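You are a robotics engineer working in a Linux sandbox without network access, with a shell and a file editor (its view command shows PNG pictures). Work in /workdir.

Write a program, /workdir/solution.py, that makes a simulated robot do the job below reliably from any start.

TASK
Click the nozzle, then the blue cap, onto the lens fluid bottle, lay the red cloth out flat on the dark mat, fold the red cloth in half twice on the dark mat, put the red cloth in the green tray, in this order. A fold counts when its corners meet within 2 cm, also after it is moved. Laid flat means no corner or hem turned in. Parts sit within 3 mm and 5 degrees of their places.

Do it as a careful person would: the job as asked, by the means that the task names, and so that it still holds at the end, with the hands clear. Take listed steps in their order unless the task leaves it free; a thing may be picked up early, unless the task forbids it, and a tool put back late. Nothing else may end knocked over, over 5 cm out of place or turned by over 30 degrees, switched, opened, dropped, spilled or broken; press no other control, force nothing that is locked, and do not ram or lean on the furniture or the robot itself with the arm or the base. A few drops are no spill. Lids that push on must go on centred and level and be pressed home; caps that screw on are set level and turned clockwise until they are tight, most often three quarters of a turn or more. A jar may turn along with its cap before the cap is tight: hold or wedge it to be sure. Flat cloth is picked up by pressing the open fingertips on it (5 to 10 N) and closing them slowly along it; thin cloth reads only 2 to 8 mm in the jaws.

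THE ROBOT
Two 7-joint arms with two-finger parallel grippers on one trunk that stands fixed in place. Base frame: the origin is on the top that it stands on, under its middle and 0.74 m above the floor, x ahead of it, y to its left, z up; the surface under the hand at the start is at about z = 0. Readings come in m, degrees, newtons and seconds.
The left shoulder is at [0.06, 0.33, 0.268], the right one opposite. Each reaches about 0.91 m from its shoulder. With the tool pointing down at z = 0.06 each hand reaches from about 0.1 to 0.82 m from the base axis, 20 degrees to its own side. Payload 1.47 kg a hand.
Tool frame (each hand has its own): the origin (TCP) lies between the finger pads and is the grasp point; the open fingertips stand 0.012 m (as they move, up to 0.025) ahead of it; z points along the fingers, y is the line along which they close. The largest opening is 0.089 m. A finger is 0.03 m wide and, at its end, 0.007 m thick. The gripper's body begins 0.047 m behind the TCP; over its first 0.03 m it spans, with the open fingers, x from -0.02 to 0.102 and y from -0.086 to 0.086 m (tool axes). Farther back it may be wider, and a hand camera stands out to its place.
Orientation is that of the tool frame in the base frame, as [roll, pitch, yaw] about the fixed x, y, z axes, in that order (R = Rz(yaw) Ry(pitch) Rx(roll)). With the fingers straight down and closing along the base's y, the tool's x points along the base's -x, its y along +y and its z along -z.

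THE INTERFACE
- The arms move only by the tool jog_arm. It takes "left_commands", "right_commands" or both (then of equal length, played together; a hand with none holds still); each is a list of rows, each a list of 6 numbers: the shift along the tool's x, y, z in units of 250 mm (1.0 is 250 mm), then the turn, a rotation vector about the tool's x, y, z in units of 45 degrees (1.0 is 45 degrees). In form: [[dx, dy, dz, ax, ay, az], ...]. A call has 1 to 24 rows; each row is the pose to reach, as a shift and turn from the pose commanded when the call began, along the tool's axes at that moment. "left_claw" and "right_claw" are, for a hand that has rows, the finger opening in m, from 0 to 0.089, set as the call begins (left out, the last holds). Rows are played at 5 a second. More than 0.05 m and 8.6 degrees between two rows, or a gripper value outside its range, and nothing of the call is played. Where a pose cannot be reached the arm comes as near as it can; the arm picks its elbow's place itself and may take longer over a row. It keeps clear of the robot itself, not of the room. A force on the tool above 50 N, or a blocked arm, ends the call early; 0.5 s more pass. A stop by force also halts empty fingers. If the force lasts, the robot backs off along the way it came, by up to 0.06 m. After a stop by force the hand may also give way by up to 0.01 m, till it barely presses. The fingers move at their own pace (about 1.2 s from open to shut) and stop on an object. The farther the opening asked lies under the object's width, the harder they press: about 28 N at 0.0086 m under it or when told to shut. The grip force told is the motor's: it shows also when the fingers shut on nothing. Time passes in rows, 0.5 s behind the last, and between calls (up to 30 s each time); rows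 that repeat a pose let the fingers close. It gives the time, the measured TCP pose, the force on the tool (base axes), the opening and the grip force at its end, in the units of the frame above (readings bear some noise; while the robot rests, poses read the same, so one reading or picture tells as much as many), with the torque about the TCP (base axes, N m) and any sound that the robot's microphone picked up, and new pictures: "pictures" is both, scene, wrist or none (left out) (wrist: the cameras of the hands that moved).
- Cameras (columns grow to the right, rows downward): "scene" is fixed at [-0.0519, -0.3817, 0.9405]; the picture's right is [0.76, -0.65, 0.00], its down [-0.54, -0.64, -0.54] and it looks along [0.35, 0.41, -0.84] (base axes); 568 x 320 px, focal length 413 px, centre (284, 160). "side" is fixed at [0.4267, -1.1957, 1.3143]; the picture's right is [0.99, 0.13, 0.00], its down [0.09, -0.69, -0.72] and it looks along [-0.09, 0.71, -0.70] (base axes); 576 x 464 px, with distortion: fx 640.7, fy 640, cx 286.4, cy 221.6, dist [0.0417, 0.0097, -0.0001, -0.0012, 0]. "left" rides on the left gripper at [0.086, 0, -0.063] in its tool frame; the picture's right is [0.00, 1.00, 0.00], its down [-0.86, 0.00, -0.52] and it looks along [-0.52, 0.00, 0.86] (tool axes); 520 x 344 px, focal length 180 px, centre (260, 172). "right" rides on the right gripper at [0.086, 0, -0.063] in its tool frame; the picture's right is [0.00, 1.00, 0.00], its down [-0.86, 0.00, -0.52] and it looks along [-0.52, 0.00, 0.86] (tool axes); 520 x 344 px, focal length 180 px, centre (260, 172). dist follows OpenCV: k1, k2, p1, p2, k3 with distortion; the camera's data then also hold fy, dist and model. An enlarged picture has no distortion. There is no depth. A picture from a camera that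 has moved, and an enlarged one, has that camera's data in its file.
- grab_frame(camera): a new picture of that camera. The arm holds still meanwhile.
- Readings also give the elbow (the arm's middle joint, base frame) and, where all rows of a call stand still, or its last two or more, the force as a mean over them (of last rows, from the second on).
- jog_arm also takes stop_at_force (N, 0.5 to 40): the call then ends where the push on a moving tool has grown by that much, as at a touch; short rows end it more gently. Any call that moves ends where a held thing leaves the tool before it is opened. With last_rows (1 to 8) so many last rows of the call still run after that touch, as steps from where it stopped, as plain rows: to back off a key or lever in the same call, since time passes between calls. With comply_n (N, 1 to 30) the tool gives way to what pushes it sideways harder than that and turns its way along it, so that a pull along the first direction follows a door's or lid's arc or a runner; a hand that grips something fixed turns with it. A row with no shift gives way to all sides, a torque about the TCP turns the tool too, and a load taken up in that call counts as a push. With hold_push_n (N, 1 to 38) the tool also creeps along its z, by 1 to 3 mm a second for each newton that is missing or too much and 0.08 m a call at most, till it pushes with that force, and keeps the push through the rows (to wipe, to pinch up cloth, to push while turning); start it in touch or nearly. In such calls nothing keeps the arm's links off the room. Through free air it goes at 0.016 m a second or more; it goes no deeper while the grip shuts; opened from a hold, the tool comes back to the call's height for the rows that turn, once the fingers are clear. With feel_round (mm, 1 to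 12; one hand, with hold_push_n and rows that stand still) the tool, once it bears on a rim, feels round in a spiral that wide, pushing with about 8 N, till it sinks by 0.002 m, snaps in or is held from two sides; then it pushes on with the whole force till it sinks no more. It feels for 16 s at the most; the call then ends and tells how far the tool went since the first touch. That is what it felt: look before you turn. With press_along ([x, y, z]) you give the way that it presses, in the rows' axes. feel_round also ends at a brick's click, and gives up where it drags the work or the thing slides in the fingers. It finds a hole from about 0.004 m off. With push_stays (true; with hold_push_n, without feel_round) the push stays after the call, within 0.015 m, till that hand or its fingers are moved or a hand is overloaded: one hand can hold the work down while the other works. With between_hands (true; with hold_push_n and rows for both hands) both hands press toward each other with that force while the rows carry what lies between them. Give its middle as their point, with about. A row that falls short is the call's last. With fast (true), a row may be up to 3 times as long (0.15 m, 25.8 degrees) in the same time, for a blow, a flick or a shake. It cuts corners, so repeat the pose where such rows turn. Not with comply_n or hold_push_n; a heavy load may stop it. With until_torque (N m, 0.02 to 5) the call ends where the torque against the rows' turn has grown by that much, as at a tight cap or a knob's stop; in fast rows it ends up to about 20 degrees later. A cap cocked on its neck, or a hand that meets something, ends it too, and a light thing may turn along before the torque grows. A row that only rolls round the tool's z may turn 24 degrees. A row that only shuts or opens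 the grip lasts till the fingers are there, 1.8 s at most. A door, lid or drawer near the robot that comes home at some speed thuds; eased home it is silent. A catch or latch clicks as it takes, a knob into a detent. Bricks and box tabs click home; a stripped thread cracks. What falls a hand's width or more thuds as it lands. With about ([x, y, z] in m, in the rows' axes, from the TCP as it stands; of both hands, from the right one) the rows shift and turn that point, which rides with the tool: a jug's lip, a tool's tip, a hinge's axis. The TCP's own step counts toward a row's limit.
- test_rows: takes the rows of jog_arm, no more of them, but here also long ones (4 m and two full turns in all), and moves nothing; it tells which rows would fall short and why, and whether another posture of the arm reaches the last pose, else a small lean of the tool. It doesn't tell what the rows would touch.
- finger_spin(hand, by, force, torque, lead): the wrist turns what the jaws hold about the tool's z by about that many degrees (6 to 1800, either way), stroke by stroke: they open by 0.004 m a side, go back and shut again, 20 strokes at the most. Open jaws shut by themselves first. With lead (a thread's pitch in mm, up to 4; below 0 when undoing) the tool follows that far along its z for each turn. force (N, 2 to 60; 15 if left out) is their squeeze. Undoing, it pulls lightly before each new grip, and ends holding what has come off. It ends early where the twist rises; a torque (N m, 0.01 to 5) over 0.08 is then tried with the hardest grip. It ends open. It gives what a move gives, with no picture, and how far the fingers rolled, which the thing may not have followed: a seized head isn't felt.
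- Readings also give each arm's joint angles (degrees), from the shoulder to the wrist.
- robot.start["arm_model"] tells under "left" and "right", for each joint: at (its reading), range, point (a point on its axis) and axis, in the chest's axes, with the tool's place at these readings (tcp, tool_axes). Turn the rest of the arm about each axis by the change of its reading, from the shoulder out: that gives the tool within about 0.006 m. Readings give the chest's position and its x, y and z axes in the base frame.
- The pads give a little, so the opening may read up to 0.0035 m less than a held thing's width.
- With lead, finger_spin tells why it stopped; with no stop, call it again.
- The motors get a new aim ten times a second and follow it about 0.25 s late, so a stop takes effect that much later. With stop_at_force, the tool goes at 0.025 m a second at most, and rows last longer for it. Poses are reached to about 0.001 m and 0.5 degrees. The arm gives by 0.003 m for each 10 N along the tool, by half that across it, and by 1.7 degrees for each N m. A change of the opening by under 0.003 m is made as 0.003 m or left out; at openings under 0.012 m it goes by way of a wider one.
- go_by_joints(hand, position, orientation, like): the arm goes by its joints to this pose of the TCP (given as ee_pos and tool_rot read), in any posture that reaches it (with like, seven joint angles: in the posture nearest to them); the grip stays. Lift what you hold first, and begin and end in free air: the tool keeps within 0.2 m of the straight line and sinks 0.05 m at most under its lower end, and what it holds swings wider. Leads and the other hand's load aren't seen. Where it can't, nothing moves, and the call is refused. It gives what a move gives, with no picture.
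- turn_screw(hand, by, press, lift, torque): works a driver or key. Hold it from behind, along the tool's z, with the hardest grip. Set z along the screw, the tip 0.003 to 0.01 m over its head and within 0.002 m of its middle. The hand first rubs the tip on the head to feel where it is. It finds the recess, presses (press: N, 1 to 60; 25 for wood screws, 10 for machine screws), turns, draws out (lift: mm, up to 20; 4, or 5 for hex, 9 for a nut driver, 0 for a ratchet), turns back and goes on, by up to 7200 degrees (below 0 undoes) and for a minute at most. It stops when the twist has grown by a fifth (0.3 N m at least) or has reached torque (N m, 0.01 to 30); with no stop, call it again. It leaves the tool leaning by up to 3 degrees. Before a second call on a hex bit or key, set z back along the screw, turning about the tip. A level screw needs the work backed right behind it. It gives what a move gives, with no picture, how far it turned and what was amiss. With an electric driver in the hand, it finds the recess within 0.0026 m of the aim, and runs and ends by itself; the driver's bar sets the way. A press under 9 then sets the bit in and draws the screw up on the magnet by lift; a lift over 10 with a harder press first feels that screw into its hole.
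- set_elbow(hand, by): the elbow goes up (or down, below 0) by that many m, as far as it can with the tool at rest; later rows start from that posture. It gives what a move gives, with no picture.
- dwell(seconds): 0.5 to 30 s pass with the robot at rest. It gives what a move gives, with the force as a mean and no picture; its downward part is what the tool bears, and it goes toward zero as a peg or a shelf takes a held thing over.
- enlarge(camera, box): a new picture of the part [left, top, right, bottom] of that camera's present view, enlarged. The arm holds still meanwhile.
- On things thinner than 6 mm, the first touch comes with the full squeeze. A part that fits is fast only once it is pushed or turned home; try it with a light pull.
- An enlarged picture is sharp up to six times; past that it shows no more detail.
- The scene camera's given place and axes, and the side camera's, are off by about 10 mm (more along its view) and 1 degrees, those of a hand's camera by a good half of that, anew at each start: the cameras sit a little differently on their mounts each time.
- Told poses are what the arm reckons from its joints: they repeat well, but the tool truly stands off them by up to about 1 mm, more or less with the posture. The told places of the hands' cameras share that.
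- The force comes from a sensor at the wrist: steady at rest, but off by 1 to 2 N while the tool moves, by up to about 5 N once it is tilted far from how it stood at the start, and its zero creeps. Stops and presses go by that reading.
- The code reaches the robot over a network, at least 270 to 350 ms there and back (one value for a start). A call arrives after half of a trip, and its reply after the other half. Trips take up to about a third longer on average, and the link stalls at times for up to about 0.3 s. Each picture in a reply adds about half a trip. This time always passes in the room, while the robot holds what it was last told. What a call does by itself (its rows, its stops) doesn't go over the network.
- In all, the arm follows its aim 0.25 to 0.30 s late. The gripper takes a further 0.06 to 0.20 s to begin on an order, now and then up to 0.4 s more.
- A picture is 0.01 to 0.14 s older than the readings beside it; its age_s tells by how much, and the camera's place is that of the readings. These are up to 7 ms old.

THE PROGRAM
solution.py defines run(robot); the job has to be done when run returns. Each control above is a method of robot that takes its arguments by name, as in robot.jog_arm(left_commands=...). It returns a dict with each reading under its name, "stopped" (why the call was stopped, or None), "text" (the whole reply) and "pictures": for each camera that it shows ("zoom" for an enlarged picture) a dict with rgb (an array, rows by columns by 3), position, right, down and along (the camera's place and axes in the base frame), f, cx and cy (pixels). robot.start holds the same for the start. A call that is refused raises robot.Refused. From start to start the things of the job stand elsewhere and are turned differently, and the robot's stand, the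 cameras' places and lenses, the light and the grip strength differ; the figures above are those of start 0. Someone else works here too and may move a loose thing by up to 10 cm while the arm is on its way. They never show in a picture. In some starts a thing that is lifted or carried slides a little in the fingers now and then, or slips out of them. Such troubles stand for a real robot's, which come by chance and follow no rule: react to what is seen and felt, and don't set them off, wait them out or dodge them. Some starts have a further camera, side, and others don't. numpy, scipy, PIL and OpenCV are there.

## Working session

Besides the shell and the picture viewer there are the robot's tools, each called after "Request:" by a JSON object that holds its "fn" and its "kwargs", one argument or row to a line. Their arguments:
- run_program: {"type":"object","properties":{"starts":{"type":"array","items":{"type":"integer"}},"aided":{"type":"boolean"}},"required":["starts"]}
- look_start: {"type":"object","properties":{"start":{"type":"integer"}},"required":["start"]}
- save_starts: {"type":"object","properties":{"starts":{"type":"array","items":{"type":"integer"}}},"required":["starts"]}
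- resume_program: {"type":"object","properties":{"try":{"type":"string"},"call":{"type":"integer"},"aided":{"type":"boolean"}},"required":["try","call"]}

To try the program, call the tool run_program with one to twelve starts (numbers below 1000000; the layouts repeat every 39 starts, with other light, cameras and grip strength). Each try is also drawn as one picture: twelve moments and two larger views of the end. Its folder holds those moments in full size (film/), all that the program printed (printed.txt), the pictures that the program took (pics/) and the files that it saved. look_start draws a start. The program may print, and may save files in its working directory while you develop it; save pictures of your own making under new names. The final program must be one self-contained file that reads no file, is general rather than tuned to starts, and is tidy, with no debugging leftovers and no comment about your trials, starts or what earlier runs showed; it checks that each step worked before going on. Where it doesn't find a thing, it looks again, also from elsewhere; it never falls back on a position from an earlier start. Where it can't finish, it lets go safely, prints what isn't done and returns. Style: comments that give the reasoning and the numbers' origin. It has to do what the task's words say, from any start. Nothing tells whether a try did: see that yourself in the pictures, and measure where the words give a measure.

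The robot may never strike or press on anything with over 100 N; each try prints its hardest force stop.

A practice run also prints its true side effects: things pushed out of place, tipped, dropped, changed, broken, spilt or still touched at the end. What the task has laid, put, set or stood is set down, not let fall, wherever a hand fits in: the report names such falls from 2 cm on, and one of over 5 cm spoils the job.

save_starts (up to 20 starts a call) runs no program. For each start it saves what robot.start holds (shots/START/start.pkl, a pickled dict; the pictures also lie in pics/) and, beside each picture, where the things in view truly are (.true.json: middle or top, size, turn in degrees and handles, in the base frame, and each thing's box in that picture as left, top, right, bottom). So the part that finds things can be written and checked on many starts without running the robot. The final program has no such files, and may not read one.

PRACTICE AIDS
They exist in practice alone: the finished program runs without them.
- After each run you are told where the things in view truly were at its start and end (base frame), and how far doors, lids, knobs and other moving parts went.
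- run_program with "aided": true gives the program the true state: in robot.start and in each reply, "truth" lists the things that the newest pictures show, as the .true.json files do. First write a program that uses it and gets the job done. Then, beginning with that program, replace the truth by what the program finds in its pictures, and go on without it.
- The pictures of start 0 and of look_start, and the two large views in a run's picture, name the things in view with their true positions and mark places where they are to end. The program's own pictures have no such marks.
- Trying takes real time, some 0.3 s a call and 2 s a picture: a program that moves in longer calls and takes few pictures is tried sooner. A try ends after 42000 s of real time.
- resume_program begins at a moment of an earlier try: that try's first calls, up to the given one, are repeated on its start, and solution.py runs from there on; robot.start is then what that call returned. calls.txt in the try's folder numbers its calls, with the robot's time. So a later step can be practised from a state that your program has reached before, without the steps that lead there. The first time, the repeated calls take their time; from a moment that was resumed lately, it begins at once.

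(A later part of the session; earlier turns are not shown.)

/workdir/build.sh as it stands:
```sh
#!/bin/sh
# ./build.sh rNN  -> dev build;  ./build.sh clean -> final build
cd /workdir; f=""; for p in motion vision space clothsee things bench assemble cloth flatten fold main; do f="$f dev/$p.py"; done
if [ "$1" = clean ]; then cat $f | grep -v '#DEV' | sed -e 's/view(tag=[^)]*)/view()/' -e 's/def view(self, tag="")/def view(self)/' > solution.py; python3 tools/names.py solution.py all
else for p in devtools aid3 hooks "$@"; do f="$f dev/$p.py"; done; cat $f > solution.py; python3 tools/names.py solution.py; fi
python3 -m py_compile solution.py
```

View /workdir/views/s.png

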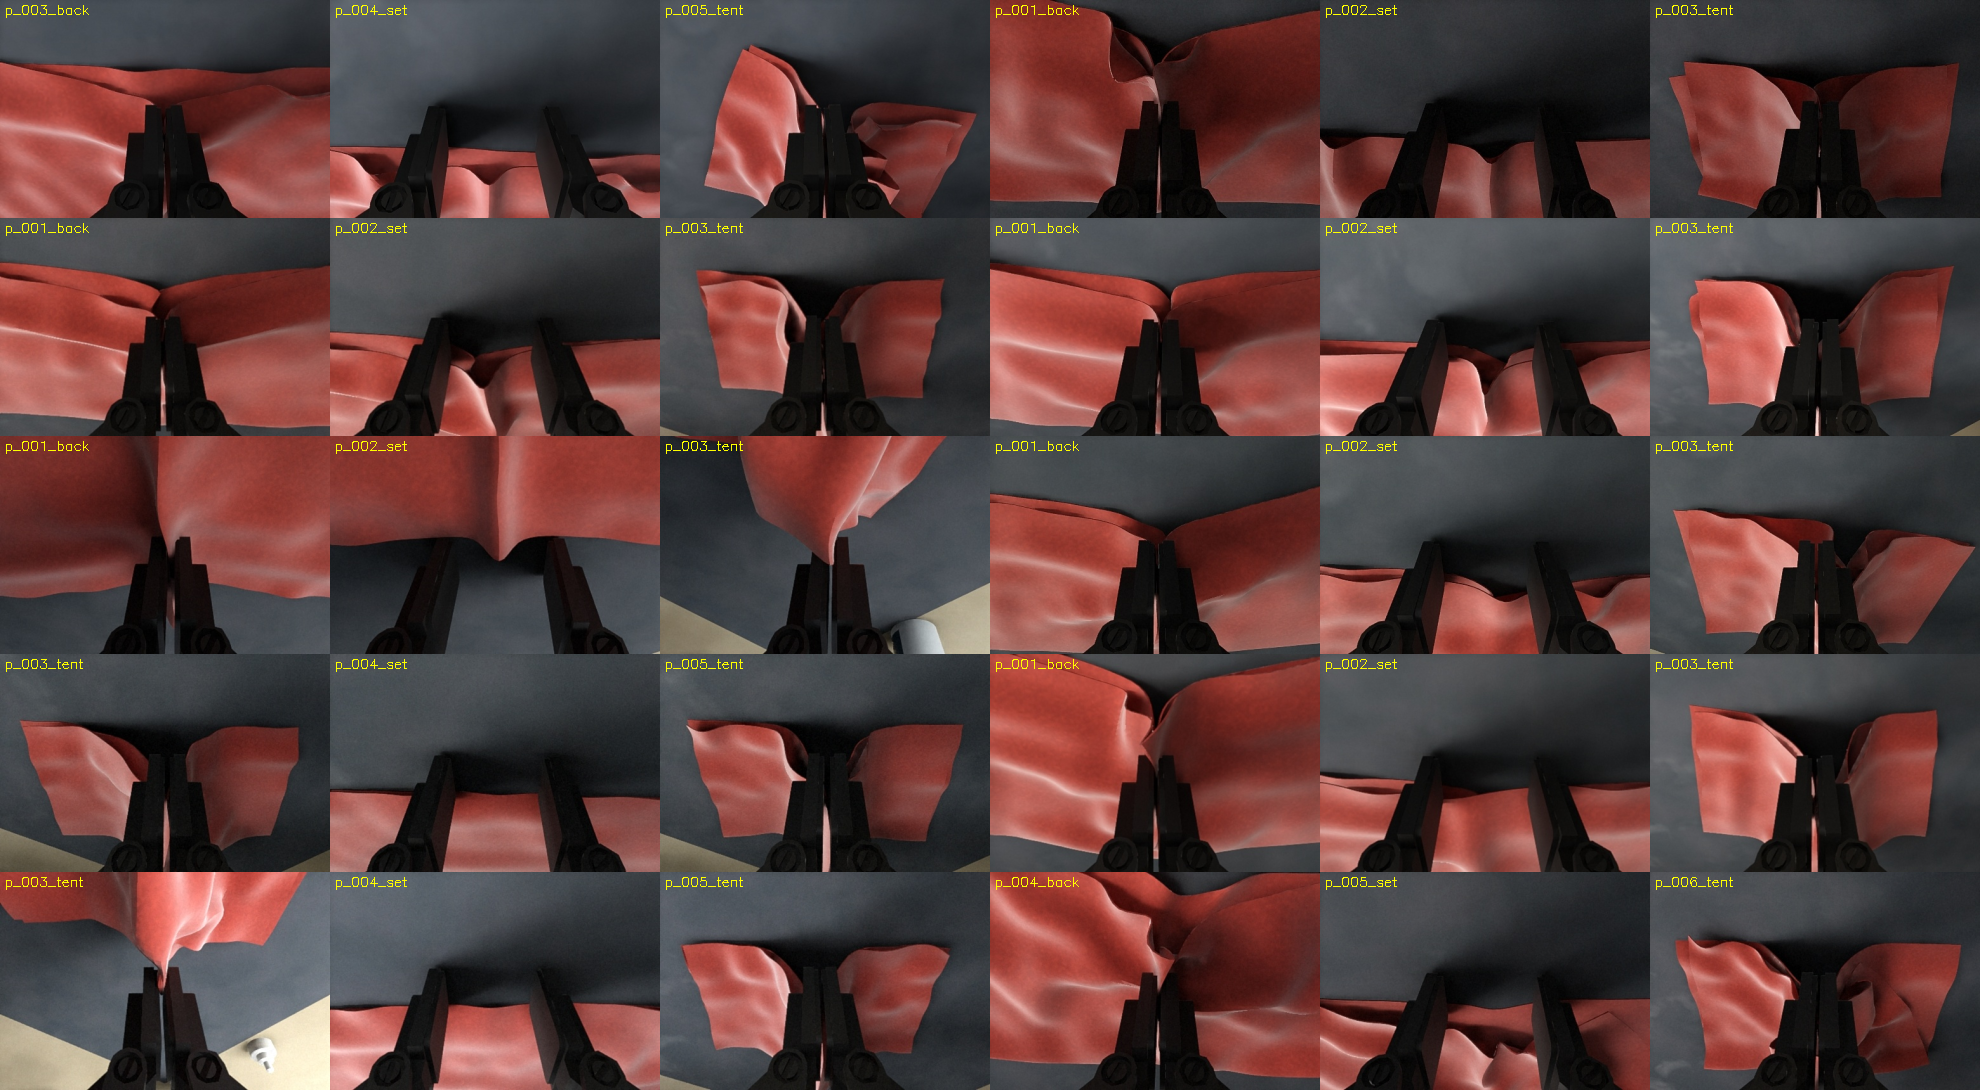

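```bash
cd /workdir
cp dev/fold.py dev/fold_v10.py; cat dev/motion.py dev/space.py
```

```text
import collections
import itertools
import re

import cv2
import numpy as np
from scipy import ndimage, optimize
from scipy.spatial.transform import Rotation

HANDS = ("left", "right")
OTHER = {"left": "right", "right": "left"}
SHOULDER = {"left": np.array([0.06, 0.33, 0.268]), "right": np.array([0.06, -0.33, 0.268])}
ROW_TIME = 0.2      # rows are played at 5 a second
MAX_ROWS = 24       # rows in one call
OPEN = 0.089        # largest opening of the jaws


class Failed(Exception):
    """A step did not work; the message says which."""


class Setback(Exception):
    """A move on the cloth went amiss; the hands are free again, and it can be tried anew."""


def unit(v):
    v = np.asarray(v, float)
    return v / max(np.linalg.norm(v), 1e-12)


def dist(a, b):
    return float(np.linalg.norm(np.subtract(a, b)))


def azimuth(v):
    return float(np.degrees(np.arctan2(v[1], v[0])))


def heading(degrees):
    return np.array([np.cos(np.radians(degrees)), np.sin(np.radians(degrees))])


def left_of(v):
    return np.array([-v[1], v[0]])


def wrap(degrees, period=360.0):
    return (degrees + period / 2) % period - period / 2


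class Pose:
    """A pose of the tool: the TCP, the azimuth of the camera's side (yaw), and a lean.

    The yaw is not wrapped, so it also says which way round the wrist has to turn. The lean is a
    level vector, in degrees, toward which the fingers point away from straight down.
    """

    def __init__(self, xy, z, yaw, lean=(0.0, 0.0)):
        self.p = np.array([xy[0], xy[1], z], float)
        self.yaw = float(yaw)
        self.lean = np.array(lean, float)

    @property
    def xy(self):
        return self.p[:2]

    @property
    def z(self):
        return self.p[2]

    @property
    def R(self):
        tip = Rotation.from_rotvec([self.lean[1], -self.lean[0], 0.0], degrees=True)
        return (tip * Rotation.from_euler("xyz", [180, 0, self.yaw], degrees=True)).as_matrix()

    @staticmethod
    def from_matrix(p, R, yaw_near):
        lean = unit(R[:2, 2]) * np.degrees(np.arccos(np.clip(-R[2, 2], -1, 1)))
        upright = Rotation.from_rotvec([-lean[1], lean[0], 0.0], degrees=True).as_matrix() @ R
        return Pose(p, p[2], yaw_near + wrap(azimuth(upright[:, 0]) - yaw_near), lean)

    def but(self, xy=None, z=None, yaw=None, lean=None):
        return Pose(self.xy if xy is None else xy, self.z if z is None else z,
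                    self.yaw if yaw is None else yaw, self.lean if lean is None else lean)

    def toward(self, other, t):
        p = self.p + (other.p - self.p) * t
        return Pose(p, p[2], self.yaw + (other.yaw - self.yaw) * t,
                    self.lean + (other.lean - self.lean) * t)


def arm_azimuth(hand, xy):
    return azimuth(np.asarray(xy)[:2] - SHOULDER[hand][:2])


def arm_radius(hand, xy):
    return dist(np.asarray(xy)[:2], SHOULDER[hand][:2])


def wrist_yaw(hand, xy, yaw, period=360.0):
    """The equal of this yaw that leaves the last joint nearest the middle of its range."""
    middle = arm_azimuth(hand, xy)
    return middle + wrap(yaw - middle, period)


def stretch(hand, pose):
    """Distance from shoulder to wrist centre (arm model: 0.247 m up the tool, 0.076 m inward)."""
    along = pose.R[:, 2]
    flange = pose.p - 0.247 * along - SHOULDER[hand]
    return float(np.linalg.norm(flange - 0.076 * unit(flange - along * (flange @ along))))


def within_reach(hand, pose):
    """The pose, leant outward or inward as far as the arm needs.

    By the arm model the wrist can be 0.135 to 0.649 m from the shoulder; these limits leave some bend.
    """
    outward = heading(arm_azimuth(hand, pose.xy)) * (1 if stretch(hand, pose) > 0.4 else -1)
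    for lean in range(0, 70, 2):
        leant = pose.but(lean=pose.lean + outward * lean)
        if 0.155 < stretch(hand, leant) < 0.62:
            break
    return leant


class Arms:
    """The robot's two arms, moved in base coordinates."""

    def __init__(self, robot):
        self.robot = robot
        self.reading = robot.start
        self.aim = {hand: self.measured(hand) for hand in HANDS}
        self.pushed = set()
        self.snaps = 0

    def note(self, reply):
        if "left_ee_pos" in reply:
            self.reading = reply
            self.snaps += reply["text"].count("snap")
        return reply

    def measured(self, hand):
        p = np.array(self.reading[hand + "_ee_pos"], float)
        R = Rotation.from_euler("xyz", self.reading[hand + "_tool_rot"], degrees=True).as_matrix()
        # The last joint tells which turn the wrist is on; the two arms are mirror images.
        joint = self.reading[hand + "_joint angles"][6]
        return Pose.from_matrix(p, R, arm_azimuth(hand, p) + (joint if hand == "left" else -joint))

    def opening(self, hand):
        return self.reading[hand + "_grip_width"]

    def force(self, hand):
        return np.array(self.reading[hand + "_contact_force"], float)

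    def rows(self, hand, poses):
        p, R = self.aim[hand].p, self.aim[hand].R
        return [[*map(float, R.T @ (pose.p - p) / 0.25),
                 *map(float, Rotation.from_matrix(R.T @ pose.R).as_rotvec(degrees=True) / 45)]
                for pose in poses]

    def play(self, paths, claw=None, **options):
        """Play equally long lists of poses, one a row. True if they were all reached."""
        first = 0
        while first < len(next(iter(paths.values()))):
            call = dict(options)
            for hand, path in paths.items():
                call[hand + "_commands"] = self.rows(hand, path[first:first + MAX_ROWS])
                if claw is not None and first == 0:
                    call[hand + "_claw"] = float(claw)
            reply = self.note(self.robot.jog_arm(**call))
            cut = bool(reply["stopped"]) or "out of reach" in reply["text"]
            for hand, path in paths.items():
                # A held push leaves the commanded pose deeper than the tool, by an untold amount;
                # the two agree again once the tool has been moved into free air.
                last = path[first:first + MAX_ROWS][-1]
                if "hold_push_n" in options:
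                    self.pushed.add(hand)
                    last = self.measured(hand)
                elif hand in self.pushed and last.z > self.aim[hand].z + 0.01:
                    self.pushed.remove(hand)
                    last = self.measured(hand)
                self.aim[hand] = self.measured(hand) if cut else last
            # The robot also tells of a lost thing when fingers merely come off one; the grips are checked afterwards.
            lost = re.search(r"row (\d+) [^:]*: the held thing left", reply["text"])
            if lost:
                rest = {hand: path[first + int(lost[1]) - 1:] for hand, path in paths.items()}
                lead = self.paths({hand: path[0] for hand, path in rest.items()}, 0.15, 30)
                return self.play({hand: lead[hand] + rest[hand][1:] for hand in paths}, **options)
            if cut:
                return False
            first += MAX_ROWS
        return True

    def paths(self, goals, speed, turn):
        """Rows that go through poses (a pose or a list for each hand) in straight lines, the hands in step."""
        paths = {hand: [self.aim[hand]] for hand in goals}
        for leg in zip(*(goal if isinstance(goal, list) else [goal] for goal in goals.values())):
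            starts = [path[-1] for path in paths.values()]
            seconds = max(max(dist(a.p, b.p) / speed, (abs(a.yaw - b.yaw) + dist(a.lean, b.lean)) / turn)
                          for a, b in zip(starts, leg))
            count = max(1, int(np.ceil(seconds / ROW_TIME)))
            for path, a, b in zip(paths.values(), starts, leg):
                path += [a.toward(b, step / count) for step in range(1, count + 1)]
        return {hand: path[1:] for hand, path in paths.items()}

    def move(self, goals, speed=0.22, turn=40.0, rest=0, **options):
        """Go through poses at so many m and degrees a second, and rest for so many rows."""
        return self.play({hand: path + path[-1:] * rest for hand, path in self.paths(goals, speed, turn).items()}, **options)

    def can_go(self, goals):
        """Whether the robot, by its own reckoning, could go through these poses from here."""
        reply = self.robot.test_rows(**{hand + "_commands": self.rows(hand, path) for hand, path in goals.items()})
        LOG("TEST", reply["text"][:230])  #DEV
        return "would fall short" not in reply["text"]

    def swing(self, hand, pose):
        """Go through free air by the joints, to the posture with the elbow straight up.

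        Left to themselves over many moves, the elbows wander outward until they meet a wall.
        """
        side = 1 if hand == "right" else -1
        bearing, radius = arm_azimuth(hand, pose.xy), arm_radius(hand, pose.xy)
        # Shoulder, elbow and wrist pitch need only be rough; these hold for a hand held high.
        like = [side * bearing, 170 * (radius - 0.47), 0, 195 - 190 * radius, 0, 75, side * (bearing - pose.yaw)]
        turn = Rotation.from_matrix(pose.R).as_euler("xyz", degrees=True)
        reply = self.note(self.robot.go_by_joints(hand=hand, position=pose.p.tolist(), orientation=turn.tolist(),
                                                  like=[float(angle) for angle in like]))
        self.aim[hand] = self.measured(hand)
        self.pushed.discard(hand)
        return not reply["stopped"]

    def stay(self, hands, rows=1, **options):
        return self.play({hand: [self.aim[hand]] * rows for hand in hands}, **options)


def body(hand, pose):
    """Balls (x, y, z, radius) that cover the arm at this pose, with its elbow up.

    The hand's sizes are those told for the gripper and its camera; upper arm (0.298 m) and forearm
    (0.351 m) come from the arm model.
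    """
    R, shoulder = pose.R, SHOULDER[hand]
    own = np.array([[0, 0, 0.005, 0.025], [0, 0.055, -0.055, 0.032], [0, -0.055, -0.055, 0.032],
                    [0.075, 0.025, -0.075, 0.035], [0.075, -0.025, -0.075, 0.035],
                    [0, 0, -0.09, 0.05], [0, 0, -0.14, 0.05], [0, 0, -0.19, 0.05], [0, 0, -0.25, 0.055]])
    flange = pose.p - 0.247 * R[:, 2] - shoulder
    wrist = flange - 0.076 * unit(flange - R[:, 2] * (flange @ R[:, 2]))
    span = np.linalg.norm(wrist)
    along = (0.298 ** 2 - 0.351 ** 2 + span ** 2) / (2 * span)
    up = unit(np.array([0, 0, span ** 2]) - wrist * wrist[2])
    elbow = wrist / span * along + up * np.sqrt(max(0.298 ** 2 - along ** 2, 0))
    links = np.vstack([np.linspace(wrist, elbow, 7), np.linspace(elbow, 0 * elbow, 6)[1:]]) + shoulder
    # The links are 0.12 m thick, and the robot keeps 0.04 m more away from its shoulders.
    radii = np.r_[np.full(6, 0.06), np.linspace(0.06, 0.10, 6)]
    return np.vstack([np.c_[pose.p + own[:, :3] @ R.T, own[:, 3]], np.c_[links, radii]])


def gap(balls, others):
    between = np.linalg.norm(balls[:, None, :3] - others[None, :, :3], axis=2)
    return float((between - balls[:, None, 3] - others[None, :, 3]).min())


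def post(xy, height, radius):
    return np.array([[xy[0], xy[1], z, radius] for z in np.arange(0, height + 0.001, radius)])


class Room:
    """What is known of the table: the mat, the tray and the places of the small things."""

    def __init__(self):
        self.mat = self.tray = None
        self.things = {}

    def rim(self):
        """Balls that cover the tray's rim."""
        corners = self.tray.corners()
        points = np.linspace(corners, np.roll(corners, 1, axis=0), 12).reshape(-1, 2)
        return np.c_[points, np.full((len(points), 2), TRAY_HEIGHT / 2)]

    def before_wall(self, balls):
        """A wall stands 10 cm behind the mat, and further right a window sill juts out to 6 cm."""
        free = np.where(balls[:, 1] - balls[:, 3] < self.mat.middle[1] - 0.1, 0.055, 0.085)
        return float((self.mat.middle[0] + self.mat.size[0] / 2 + free - balls[:, 0] - balls[:, 3]).min())

    def off_wall(self, hand, pose):
        """The pose, leant back about the fingertips as far as the arm's reach and the wall ask for."""
        for lean in range(0, 36, 3):
            leant = within_reach(hand, pose.but(lean=pose.lean + (lean, 0)))
            leant = leant.but(xy=pose.xy - FINGERTIP * (leant.R - pose.R)[:2, 2])
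            if self.before_wall(body(hand, leant)) > 0.003:
                break
        return leant

    def arm_room(self, hand, pose):
        """How far, in m, an arm at this pose is from the ends of its joints, the wall and the robot's posts."""
        own = body(hand, pose)
        return min(0.645 - stretch(hand, pose), stretch(hand, pose) - 0.138,
                   (168 - abs(pose.yaw - arm_azimuth(hand, pose.xy))) / 1000, self.before_wall(own),
                   gap(own[:9], np.vstack([post((0, 0), 0.3, 0.035), post(SHOULDER[hand], 0.27, 0.065)])))

    def margin(self, poses):
        """The least room, in m, that hands at work on the cloth have at these poses; below 0 they can't be there."""
        balls = {hand: body(hand, pose) for hand, pose in poses.items()}
        room = [gap(*balls.values())] if len(balls) == 2 else []
        for hand, pose in poses.items():
            room += [self.arm_room(hand, pose), arm_radius(hand, pose.xy) - 0.15,
                     gap(balls[hand], post(self.things["bottle"], 0.08, 0.026)) - 0.01]
            if pose.z < 0.055:
                room += [abs(self.tray.outside(pose.xy)) - 0.025, gap(balls[hand][1:9], self.rim())]
        return min(room)
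```

```bash
cd /workdir && cat dev/bench.py; sed -n 1,110p dev/vision.py; cat tools/dry.py
```

```text
FINGERTIP = 0.025   # nearly shut, the fingertips stand this far ahead of the TCP
CLEAR = 0.20        # at this height the fingers pass over everything on the table
NEAR = 0.42         # this near its shoulder a hand can swing and turn clear of the wall
# Views of the table before the robot (hand, place and height of the camera, yaw), each wrist turned three ways.
SURVEY = (("right", (0.36, 0.0), 0.36, -80), ("right", (0.26, -0.03), 0.40, 10), ("right", (0.28, 0.03), 0.42, 100),
          ("left", (0.38, 0.18), 0.45, 0), ("left", (0.36, 0.12), 0.36, -100), ("left", (0.38, 0.25), 0.40, 90))


def drawn_in(hand, pose):
    return pose.but(xy=SHOULDER[hand][:2] + NEAR * heading(arm_azimuth(hand, pose.xy)), z=min(pose.z, 0.35), lean=(0, 0))


def by_fingertips(hand, xy, yaw, lean=(0.0, 0.0)):
    """The pose whose shut fingertips touch the table at xy."""
    pose = within_reach(hand, Pose(xy, FINGERTIP, wrist_yaw(hand, xy, yaw), lean))
    return pose.but(xy=pose.xy - FINGERTIP * pose.R[:2, 2])


def astride(hand, xy, yaw, lean=(0.0, 0.0)):
    """The pose whose open fingertips touch the table to both sides of xy.

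    For reach it may only lean along the gap between them, or one finger would stay in the air. It
    then stands on the fingers' rear corners, 15 mm from their middle, so it goes forward for that.
    """
    yaw = wrist_yaw(hand, xy, yaw)
    for more in sorted(range(-39, 40, 3), key=abs):
        pose = Pose(xy + heading(yaw) * np.clip(more / 600, -0.01, 0.01), FINGERTIP, yaw, lean + heading(yaw) * more)
        pose = pose.but(xy=pose.xy - FINGERTIP * pose.R[:2, 2])
        if 0.148 < stretch(hand, pose) < 0.635:
            return pose
    return Pose(xy, FINGERTIP, yaw, lean)


class Bench(Arms):
    """The arms with their cameras, and what they have found out about the table."""

    def __init__(self, robot):
        super().__init__(robot)
        self.room = Room()
        self.mounts = {hand: np.zeros(6) for hand in HANDS}
        # Where a hand waits: high, on its own side, out of the other hand's way and view.
        self.parking = {"left": Pose((0.26, 0.48), 0.28, 10), "right": Pose((0.33, -0.27), 0.30, 0)}

    def go(self, hand, pose):
        """Take an empty hand to a pose high over the table, with its fingers open. True if it got there."""
        if self.aim[hand].z < CLEAR - 0.01 or self.opening(hand) < OPEN - 0.005:
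            self.move({hand: self.aim[hand].but(z=max(CLEAR, self.aim[hand].z))}, claw=OPEN)
        stops = [pose]
        if self.room.mat is not None and self.arc_room(hand, self.aim[hand], pose) < 0.02:
            stops = [drawn_in(hand, end) for end in (self.aim[hand], pose) if arm_radius(hand, end.xy) > NEAR + 0.01] + stops
        for stop in stops:
            try:
                if not self.swing(hand, stop):
                    return False
            except self.robot.Refused:
                if self.room.mat is None or self.room.before_wall(body(hand, within_reach(hand, stop))) > 0:
                    self.move({hand: within_reach(hand, stop)}, rest=1, stop_at_force=15)
        return dist(self.aim[hand].p, pose.p) < 0.015

    def arc_room(self, hand, a, b):
        """Going by its joints, a hand swings round its shoulder; how far from the wall does it stay at the least?"""
        radius = max(arm_radius(hand, a.xy), arm_radius(hand, b.xy))
        bearings = np.linspace(arm_azimuth(hand, a.xy), arm_azimuth(hand, b.xy), 9)
        poses = [a.toward(b, t).but(xy=SHOULDER[hand][:2] + radius * heading(bearing))
                 for t, bearing in zip(np.linspace(0, 1, 9), bearings)]
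        return min(self.room.before_wall(body(hand, pose)[:9]) for pose in poses)

    def park(self, hand):
        if dist(self.aim[hand].p, self.parking[hand].p) > 0.01:
            self.go(hand, self.parking[hand])

    def picture(self, hand):
        """A new picture. The camera's told place strays from the told tool by a millimetre, so it is worked out anew."""
        data = self.note(self.robot.grab_frame(camera=hand))["pictures"][hand]
        pose = self.measured(hand)
        return Picture({**data, "position": pose.p + pose.R @ CAMERA_IN_TOOL}, self.mounts[hand])

    def close_up(self, hand, picture, points, border=8):
        """An enlarged picture of the part of the present view that holds these points."""
        pixels = picture.project(points)
        low = np.maximum(pixels.min(axis=0) - border, 0)
        high = np.minimum(pixels.max(axis=0) + border, picture.rgb.shape[1::-1])
        box = [int(edge) for edge in (*low, *high)]
        data = self.robot.enlarge(camera=hand, box=box)["pictures"]["zoom"]
        return Picture({**data, "position": picture.data["position"]}, self.mounts[hand])

    def look(self, hand, xy, height, yaw):
        if self.room.mat is not None:
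            # The walls behind the mat and to its left leave no room to look from farther out.
            xy = np.minimum(xy, self.room.mat.middle + (0.17, 0.25))
        # Nor can the arm fold up so far as to look down close by its shoulder.
        xy = xy + heading(arm_azimuth(hand, xy)) * max(0.2 - arm_radius(hand, xy), 0)
        self.park(OTHER[hand])
        self.go(hand, camera_over(hand, xy, height, yaw))
        return self.picture(hand)

    def survey(self):
        """Find the mat and the tray, and calibrate both hand cameras on the mat's edges."""
        self.park("left")
        views = []
        for aside in (0.0, -0.06, 0.06):
            for hand, (x, y), height, yaw in SURVEY:
                views.append((hand, self.look(hand, (x, y + aside), height, yaw).data))
            mat = find_mat([Picture(data) for _, data in views])
            if mat is not None:
                mounts, mat, error = calibrate(views, mat)
                LOG("CALIB", error, mat.middle, mat.size, mounts)  #DEV
                if error < 0.6 and dist(mat.size, MAT_SIZE) < 0.015:
                    self.mounts, self.room.mat = mounts, mat
                    self.parking["left"] = Pose((0.26, max(0.48, mat.middle[1] + 0.36)), 0.28, 10)
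                    return self.find_tray()
        raise Failed("the dark mat is nowhere in sight")

    def find_tray(self):
        """Look for the tray beside the mat, and measure it from straight above."""
        mat = self.room.mat
        around = mat.middle + (0.1, -0.35) if self.room.tray is None else self.room.tray.middle
        for turn in (0, 0, -30, 30, 0):
            tray = spot_tray(self.look("right", around, 0.42, turn), mat)
            if tray is None:
                around = around + (-0.06, turn / 200)
            elif dist(tray.middle, around) < 0.07 and np.abs(tray.size - TRAY_SIZE).max() < 0.012:
                self.room.tray = Rectangle(tray.middle, tray.yaw, (TRAY_SIZE, TRAY_SIZE))
                LOG("TRAY", tray.middle, tray.yaw, tray.size, tr(self, "green tray"))  #DEV
                return
            else:
                around = np.minimum(tray.middle, mat.middle + 0.2)
        # With the cloth over its rim the tray can't be measured, and its last place stands.
        if self.room.tray is None:
            raise Failed("the green tray is nowhere in sight")

    def touch(self, hand, pose, thickness=0.012):
        """Lower the hand at this place until the fingertips meet what lies there, no thicker than told."""
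        # The force reading wavers while the tool moves, so a stop in mid-air is no touch.
        for _ in range(3):
            self.move({hand: pose.but(z=FINGERTIP - 0.02)}, speed=0.025, stop_at_force=3)
            if self.aim[hand].z < FINGERTIP + thickness:
                return True
        return False

    def shift(self, hands, by=(0.0, 0.0), up=0.0, **options):
        return self.move({hand: self.aim[hand].but(xy=self.aim[hand].xy + by, z=self.aim[hand].z + up)
                          for hand in hands}, **options)

    def rise(self, hands, z=CLEAR, **options):
        return self.move({hand: within_reach(hand, self.aim[hand].but(z=z)) for hand in hands}, **options)

CAMERA_IN_TOOL = np.array([0.086, 0.0, -0.063])
MAT_SIZE = (0.45, 0.50)


class Picture:
    """A picture and its camera; the mount's error (turn, then shift, in camera axes) is taken out."""

    def __init__(self, data, mount=np.zeros(6)):
        self.data = data
        self.rgb, self.blurred = data["rgb"], {}
        told = np.stack([data["right"], data["down"], data["along"]], axis=1).astype(float)
        told = Rotation.from_matrix(told).as_matrix()
        self.axes = told @ Rotation.from_rotvec(mount[:3]).as_matrix()
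        self.position = np.asarray(data["position"], float) + told @ mount[3:]
        self.f = float(data["f"])
        # The told centre counts from the picture's edge, array indices from the first pixel's middle.
        self.centre = np.array([data["cx"], data["cy"]], float) - 0.5

    def project(self, points):
        local = (np.asarray(points, float) - self.position) @ self.axes
        return self.centre + self.f * local[..., :2] / np.maximum(local[..., 2:], 1e-4)

    def ray(self, pixels):
        flat = (np.asarray(pixels, float) - self.centre) / self.f
        return np.concatenate([flat, np.ones_like(flat[..., :1])], axis=-1) @ self.axes.T

    def on_plane(self, pixels, z):
        """Where the rays of these pixels meet the level plane at height z (x and y)."""
        ray = self.ray(pixels)
        return self.position[:2] + ray[..., :2] * (z - self.position[2]) / ray[..., 2:]

    def shows(self, pixels, margin=1):
        height, width = self.rgb.shape[:2]
        return ((pixels[..., 0] >= margin) & (pixels[..., 0] <= width - 1 - margin)
                & (pixels[..., 1] >= margin) & (pixels[..., 1] <= height - 1 - margin))

    def clear_of_fingers(self, pixels):
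        """False for the wedge low in a hand camera's view that the open fingers can cover."""
        flat = (pixels - self.centre) / self.f
        u, v = np.abs(flat[..., 0]), flat[..., 1]
        return (v < 0.19) | ((u < 0.33) & (v < 0.6))

    def sample(self, pixels):
        """Colours (floats) at these pixels; black outside the picture."""
        shape = pixels.shape[:-1]
        flat = pixels.reshape(-1, 2)
        planes = [ndimage.map_coordinates(self.rgb[..., k], [flat[:, 1], flat[:, 0]], order=1, output=float)
                  for k in range(3)]
        return np.stack(planes, axis=-1).reshape(*shape, 3)

    def contrast(self, pixels, across, blur):
        """How much the colours to both sides of a grid of pixels differ, as a ratio (so shade matters little)."""
        blur = round(max(blur, 1.0) * 2) / 2
        if blur not in self.blurred:
            self.blurred[blur] = cv2.GaussianBlur(np.log(self.rgb.astype(np.float32) + 12), (0, 0), blur)
        a, b = (cv2.remap(self.blurred[blur], (pixels + side * across).astype(np.float32), None, cv2.INTER_LINEAR,
                          borderMode=cv2.BORDER_REPLICATE) for side in (-1, 1))
        return np.linalg.norm(a - b, axis=-1)


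def at_height(xy, z):
    xy = np.asarray(xy, float)
    return np.concatenate([xy, np.full_like(xy[..., :1], z)], axis=-1)


class Plan:
    """A picture redrawn as seen from straight above, for things at height z; columns run along x."""

    def __init__(self, picture, low, high, step, z=0.0):
        self.low, self.step = np.asarray(low, float), step
        x, y = np.meshgrid(np.arange(low[0], high[0], step), np.arange(low[1], high[1], step))
        pixels = picture.project(at_height(np.stack([x, y], axis=-1), z))
        self.seen = picture.shows(pixels) & picture.clear_of_fingers(pixels)
        self.rgb = cv2.remap(picture.rgb.astype(np.float32), pixels.astype(np.float32), None, cv2.INTER_LINEAR)

    def place(self, cells):
        return self.low + np.asarray(cells, float) * self.step

    def cell(self, xy):
        return (np.asarray(xy, float) - self.low) / self.step

    def sample(self, grid):
        """Colours at a two-dimensional grid of places."""
        return cv2.remap(self.rgb, self.cell(grid).astype(np.float32), None, cv2.INTER_LINEAR)


def camera_over(hand, xy, height, yaw, lean=15.0):
    """The pose that puts the hand's camera over xy.

    The camera looks 31 degrees toward the fingers; with a lean of 15 degrees it sees about 29
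    degrees to either side of straight down before the picture ends or the fingers begin.
    """
    pose = Pose(xy, height, wrist_yaw(hand, xy, yaw), heading(yaw) * lean)
    p = pose.p - pose.R @ CAMERA_IN_TOOL
    return pose.but(xy=p, z=p[2])


class Rectangle:
    """A rectangle on the table: its middle, the azimuth of its first axis and its two sizes."""

    def __init__(self, middle, yaw, size):
        self.middle, self.yaw, self.size = np.array(middle, float), float(yaw), np.array(size, float)
        self.axes = np.array([heading(yaw), heading(yaw + 90)])

    @staticmethod
    def around(points):
        middle, size, yaw = cv2.minAreaRect((np.asarray(points) * 1000).astype(np.float32))
        quarter_turns = round(yaw / 90)
        return Rectangle(np.array(middle) / 1000, yaw - 90 * quarter_turns,
import sys,json,glob,time,os,pickle,collections
os.chdir('/tmp'); g={}; exec(open('/workdir/solution.py').read(),g); globals().update(g)
out=[]; g['LOG']=lambda *a:out.append(' '.join(map(str,a)))
for n in ('mark','offsets','sort_corners','keep','peek'): g[n]=lambda *a,**k:None
g['V'].now['bare']=(0.04,0.013,0.004)
class Dry(Bench):
    def __init__(s,start):
        T={}
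        for f in glob.glob(f'/workdir/shots/{start%39}/pics/*.true.json'):
            for t in json.load(open(f))['things']: T[t['name']]=t
        r=s.room=Room(); r.mat=Rectangle(T['dark mat']['top'][:2],0,(0.45,0.5)); r.tray=Rectangle(T['green tray']['centre'][:2],T['green tray']['yaw'],(0.222,0.222)); r.things=dict(bottle=np.array(T['lens fluid bottle']['centre'][:2]),cloth=0)
        s.parking={'left':Pose((0.26,max(0.48,r.mat.middle[1]+0.36)),0.28,10),'right':Pose((0.33,-0.27),0.30,0)}; s.aim=dict(s.parking); s.worst=1; s.reading=collections.defaultdict(float)
    def play(s,paths,claw=None,**o):
        for i in range(0,len(next(iter(paths.values()))),2):
            m=s.room.margin({**s.aim,**{h:p[i] for h,p in paths.items()}})
            if m<s.worst: s.worst=m; s.at={h:(p[i].p.round(2),round(p[i].yaw)) for h,p in paths.items()}
        for h,p in paths.items(): s.aim[h]=p[-1]
        return True
    def go(s,h,p): s.aim[h]=p; return True
    def can_go(s,g): return True
    def touch(s,h,p,t=0): s.aim[h]=p
    def opening(s,h): return 0.003
if __name__=='__main__':
  for f in sorted(glob.glob('/workdir/runs/%s*/data.pkl'%sys.argv[1])):
    st=int(f.split('start')[1].split('/')[0]); row=[]
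    for d in pickle.load(open(f,'rb')):
        if 'mid' not in d: continue
        b=Dry(st); sh=find_cloth(Picture(d['pic'],d['mount']),b.room.mat,d['mid'],0.26); C=np.array(d['truth']['own_corners'])
        for t in sh.tips: q=np.linalg.norm(C[:,:2]-t.xy,axis=1); t.k=int(np.argmin(q)) if q.min()<0.011 else None
        b=Dry(st); fl=Flattener(b); fo=Folder(b); out.clear(); V.now['stand']=True; t0=time.time()
        fo.view=lambda tag:sh
        if d['tag']=='strip': r=('F2' if fo.fold_again(sh,heading(35)) is not None else 'noF2')
        elif d['tag']=='packet': r=('T'+[l for l in out if l.startswith('CARRY')][0][10:] if fo.to_tray(sh,heading(-60)) is not None else 'noT')
        elif d['tag']=='flat':
            it=iter([sh]); fl.view=lambda tag:next(it)
            try: fl.lay_flat(); r='F1' if fo.fold_once(sh) is not None else 'noF1'
            except StopIteration:
                p=[l for l in out if l.startswith(('PAIR','SWEEP','SLIDE'))]; r=('sw'+'x'*(len(p)-1) if p[-1].startswith('SW') else 'SLIDE' if p[-1].startswith('SL') else 'p'+''.join(x[0] for x in p[-1].split()[1:3])+('o' if 'True' in p[-1] else '')) if p else 'fetch'
        else: continue
        if len(row)>15 and r[0] in 'ps': continue
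        row.append('%.2f:%s%s%s'%(d['truth']['lies_open'],r,'{%d}'%(time.time()-t0) if time.time()-t0>4 else '','(%d)'%(b.worst*1000) if b.worst<-0.005 else ''))
        if b.worst<-0.008 and len(sys.argv)>2: print('    ',row[-1],b.at)
    print(st,*row)
```

```bash
cd /workdir && cat dev/res.py; cat dev/r16.py | head -30; cat queue.txt; grep -n "CALIB\|TRAY\|STAGE\|LOOK" runs/051_start7/log.txt runs/051_start19/log.txt runs/051_start10/log.txt| grep -v "LOOK.*flat call" | cut -c1-260 | head -30; grep -c . runs/051_start7/calls.txt; sed -n 150,156p runs/051_start7/calls.txt | cut -c1-150
```

```text
import glob,os
def resume(robot):
    t=robot.start['time']; run=None
    for d in sorted(glob.glob('/workdir/runs/'+RESUME+'*')):
        if os.path.exists(d+'/calib.pkl') and any(abs(float(l.split()[1])-t)<5 and int(l.split()[0])==CALLS.get(d.split('start')[-1]) for l in open(d+'/calls.txt') if l[0].isdigit()): run=d
    b=Bench(Spy(robot)); b.mounts,mid,yaw,size=pickle.load(open(run+'/calib.pkl','rb')); r=b.room; r.mat=Rectangle(mid,yaw,size)
    b.note(b.robot.grab_frame(camera='scene')); T=b.robot.truth
    s=int(run.split('start')[-1])%39
    for f in glob.glob(f'/workdir/shots/{s}/pics/*.true.json'):
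        for q in json.load(open(f))['things']: T.setdefault(q['name'],q)
    r.tray=Rectangle(T['green tray']['centre'][:2],T['green tray']['yaw'],(0.222,0.222)); r.things['bottle']=np.array(T['lens fluid bottle']['centre'][:2]); r.things['cloth']=np.array(T['red cloth']['centre'][:2])
    b.parking['left']=Pose((0.26,max(0.48,mid[1]+0.36)),0.28,10); V.rng=np.random.default_rng(time.time_ns()%10**9); LOG('RESUMED',run); return b
def own(w,tag,hands=HANDS,zoom=True):
    b=w.bench
    for h in hands:
        pic=b.picture(h)
        DATA.append(dict(tag=tag,n=COUNT[0],pic=pic.data,mount=b.mounts[h],truth=b.robot.truth['red cloth'],hand=h,aim={k:(p.p,p.yaw,p.lean) for k,p in b.aim.items()}))
        im=b.robot.enlarge(camera=h,box=[160,170,360,302])['pictures']['zoom']['rgb'] if zoom else pic.rgb
        SHOT[0]+=1; cv2.imwrite(f'o_{SHOT[0]:02d}{tag}_{h[0]}.jpg',im[:,:,::-1])
SHOT=[0]
RESUME='023_start157'; CALLS={'157':158}
def pop():
    L=[l for l in open('/workdir/queue.txt') if l.strip()]; open('/workdir/queue.txt','w').writelines(L[1:]); return eval('dict(%s)'%L[0]),L[0].strip()
def shot(w,tag,hands=('right',),box=(175,150,345,262)):
    for h in hands:
        im=w.bench.robot.enlarge(camera=h,box=list(box))['pictures']['zoom']['rgb']
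        SHOT[0]+=1; cv2.imwrite(f'o_{SHOT[0]:02d}{tag}_{h[0]}.jpg',im[:,:,::-1])
def close_under(b,poses,gaps,push):
    for g in gaps: b.move({h:p.but(z=b.aim[h].z) for h,p in poses.items()},rest=1,hold_push_n=push,claw=float(g))
def steps(a,b,step=0.012): return np.linspace(a,b,int(np.ceil(abs(a-b)/step))+1)[1:]
def strip_poses(fo,sh,closed,de=0.0,inset=0.016):
    start,end=max((sh.lane(side,0.5) for side in range(4)),key=lambda lane:unit(lane[1]-lane[0])@closed)
    across=unit(end-start); first,last=sh.span(start,end); start=start-left_of(across)*de; options=[]
    for lean in range(6):
        poses={"left":astride("left",start+across*(last-0.015),azimuth(across),-across*(4+4*lean)),"right":astride("right",start+across*(first+inset),azimuth(across)+180,across*(1+lean))}
        room=fo.grip_room(poses); options.append((min(room,0.008)-lean/1000,room,poses))
    return max(options,key=lambda o:o[0])[2],across
def trial(fo,poses,across,s):
    b=fo.bench; L,R={'left':poses['left']},{'right':poses['right']}; e=-left_of(across)
    fo.hover(poses); b.move({h:p.but(z=0.05) for h,p in poses.items()},claw={'left':s['opL'],'right':s['opR']},rest=1)
    for h in (HANDS if s.get('pin',1) else ['left']): b.touch(h,poses[h])
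    if s.get('pin',1): b.stay(['right'],3,hold_push_n=s['F'])
    b.stay(['left'],3,hold_push_n=7); close_under(b,L,steps(s['opL'],0.0055,0.025),7); b.stay(['left'],claw=0.0); shot(fo,'L')
    a=b.aim['left']; b.move({'left':a.but(z=a.z+s['H'])},speed=0.05,stop_at_force=2.5); a=b.aim['left']
    if s['pull']: b.move({'left':a.but(xy=a.xy+across*0.015)},speed=0.01,stop_at_force=s['pull'])
    LOG('PULLED %.0f up %.0f'%(1000*dist(a.xy,b.aim['left'].xy),1000*(a.z-0.025)),'wL',b.opening('left')); shot(fo,'pull'); offsets(fo,'pulled',e)
    if not s.get('pin',1): b.touch('right',poses['right'],0.03); b.stay(['right'],3,hold_push_n=s['F'])
    for g in steps(s['opR'],s['stop']):
        close_under(b,R,[g],s['F']); shot(fo,'g%.0f'%(g*1000))
    offsets(fo,'drawn',e)
runs/051_start7/log.txt:9:CALIB 0.08786195524147873 [0.3558 0.1798] [0.4497 0.4997] {'left': array([-0.0095, -0.0097,  0.002 ,  0.0015,  0.0024, -0.0035]), 'right': array([ 0.0009,  0.006 , -0.0048,  0.0028, -0.0074,  0.0033])}
runs/051_start7/log.txt:13:TRAY [ 0.5295 -0.2195] -24.567169189453125 [0.227  0.2241] ([0.527, -0.219, 0.011], -115.0, 0)
runs/051_start7/log.txt:106:STAGE flat
runs/051_start7/log.txt:139:LOOK 6 strip call 130 t 261.4 area 0.531 open 0.52 top 0.008 sides [296. 149. 297. 150.] miss [0. 2. 7. 1.] d [290, 2, 294, 4, 292, 292] [(3, 86), (None, 87), (None, 91), (2, 106)] hems [296. 141. 296. 147.]
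runs/051_start7/log.txt:140:STAGE strip spread 4 True box [152.1 300.5] miss 6.6
runs/051_start7/log.txt:160:LOOK 7 strip call 151 t 297.5 area 0.509 open 0.5 top 0.017 sides [301. 149. 275. 149.] miss [ 7.  8.  3. -3.] d [268, 1, 271, 2, 269, 269] [(3, 85), (None, 89), (None, 91), (2, 105)] hems [297. 141. 274. 145.]
runs/051_start7/log.txt:161:STAGE bared spread 2 True box [155.7 299. ] miss 8.3
runs/051_start7/log.txt:216:LOOK 8 packet call 204 t 387.9 area 0.356 open 0.33 top 0.032 sides [203. 218. 203. 218.] miss [12. 51. 47. 67.] d [161, 33, 135, 10, 128, 168] [(None, 106), (None, 111), (None, 85), (1, 103), (2, 151), (0, 96)] hems [130. 170. 195.
runs/051_start7/log.txt:217:STAGE packet spread 168 False box [202.5 218. ] miss 66.9
runs/051_start19/log.txt:9:CALIB 0.12855234618438585 [0.406  0.1785] [0.4467 0.496 ] {'left': array([-0.0061, -0.0015,  0.0061,  0.003 , -0.0036,  0.0045]), 'right': array([-0.0045, -0.0127,  0.0101, -0.0042, -0.0055,  0.0077])}
runs/051_start19/log.txt:12:TRAY [ 0.5703 -0.1732] 21.80141258239746 [0.2258 0.2239] ([0.569, -0.175, 0.011], -67.0, 0)
runs/051_start19/log.txt:99:STAGE flat
runs/051_start19/log.txt:133:LOOK 5 strip call 124 t 255.2 area 0.522 open 0.51 top 0.017 sides [147. 298. 147. 297.] miss [14.  4.  5.  1.] d [292, 3, 292, 3, 295, 289] [(0, 96), (None, 90), (None, 120), (2, 95)] hems [123. 295. 141. 299.]
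runs/051_start19/log.txt:134:STAGE strip spread 3 True box [149.6 301.5] miss 13.9
runs/051_start19/log.txt:154:LOOK 6 strip call 145 t 294.9 area 0.487 open 0.48 top 0.018 sides [145. 267. 147. 300.] miss [22. -2.  2.  9.] d [259, 3, 255, 7, 261, 253] [(0, 90), (None, 91), (None, 117), (2, 94)] hems [125. 263. 143. 297.]
runs/051_start19/log.txt:155:STAGE bared spread 7 True box [156.8 297.9] miss 22.3
runs/051_start19/log.txt:188:LOOK 7 packet call 178 t 355.2 area 0.289 open 0.28 top 0.021 sides [177. 162. 150. 146.] miss [11. 25.  3.  9.] d [43, 12, 40, 13, 31, 51] [(None, 109), (None, 114), (None, 116), (2, 139), (0, 116)] hems [161. 134. 137. 141.]
runs/051_start19/log.txt:189:STAGE packet spread 51 False box [159.5 170.2] miss 25.0
runs/051_start19/log.txt:454:STAGE flat
runs/051_start19/log.txt:487:LOOK 21 strip call 449 t 914.2 area 0.523 open 0.51 top 0.016 sides [148. 295. 147. 296.] miss [1. 4. 1. 0.] d [4, 288, 8, 293, 291, 291] [(None, 89), (None, 86), (3, 89), (1, 83)] hems [139. 297. 142. 298.]
runs/051_start19/log.txt:488:STAGE strip spread 8 True box [149.3 299.7] miss 3.6
runs/051_start19/log.txt:521:LOOK 22 packet call 482 t 969.9 area 0.271 open 0.27 top 0.021 sides [149. 152. 149. 151.] miss [0. 6. 1. 4.] d [16, 22, 7, 12, 18, 21] [(None, 87), (None, 93), (None, 88), (3, 102)] hems [143. 150. 149. 148.]
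runs/051_start19/log.txt:522:STAGE packet spread 22 True box [151.5 153.5] miss 5.7
runs/051_start19/log.txt:525:TRAY [ 0.5711 -0.1738] 22.166345596313477 [0.2252 0.2249] ([0.569, -0.175, 0.011], -67.0, 0)
runs/051_start19/log.txt:550:LOOK 23 tray call 509 t 1018.4 area 0.267 open 0.26 top 0.025 sides [147. 150. 148. 150.] miss [0. 2. 2. 2.] d [6, 21, 7, 10, 16, 16] [(None, 92), (None, 88), (0, 91), (None, 89)] hems [145. 148. 145. 148.]
runs/051_start19/log.txt:551:STAGE tray spread 21 True box [149.4 151.5] miss 2.4
runs/051_start10/log.txt:9:CALIB 0.09654250891686021 [0.355  0.2295] [0.45   0.4997] {'left': array([-0.0053, -0.0067, -0.0036,  0.0063,  0.0007,  0.0006]), 'right': array([-0.0089, -0.0038, -0.0012, -0.    ,  0.0032,  0.0021])}
runs/051_start10/log.txt:13:TRAY [ 0.5264 -0.1363] -3.7517242431640625 [0.2261 0.224 ] ([0.526, -0.136, 0.011], -94.0, 0)
runs/051_start10/log.txt:92:STAGE flat
runs/051_start10/log.txt:127:LOOK 5 strip call 119 t 236.4 area 0.528 open 0.52 top 0.007 sides [148. 296. 149. 297.] miss [3. 3. 3. 1.] d [292, 6, 290, 7, 297, 286] [(0, 86), (None, 87), (None, 93), (2, 93)] hems [141. 298. 142. 296.]
487
150 297.9 s grab_frame
151 298.4 s enlarge
152 300.8 s go_by_joints
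153 303.7 s go_by_joints
154 305.8 s go_by_joints
155 307.7 s jog_arm
156 309.4 s jog_arm
```

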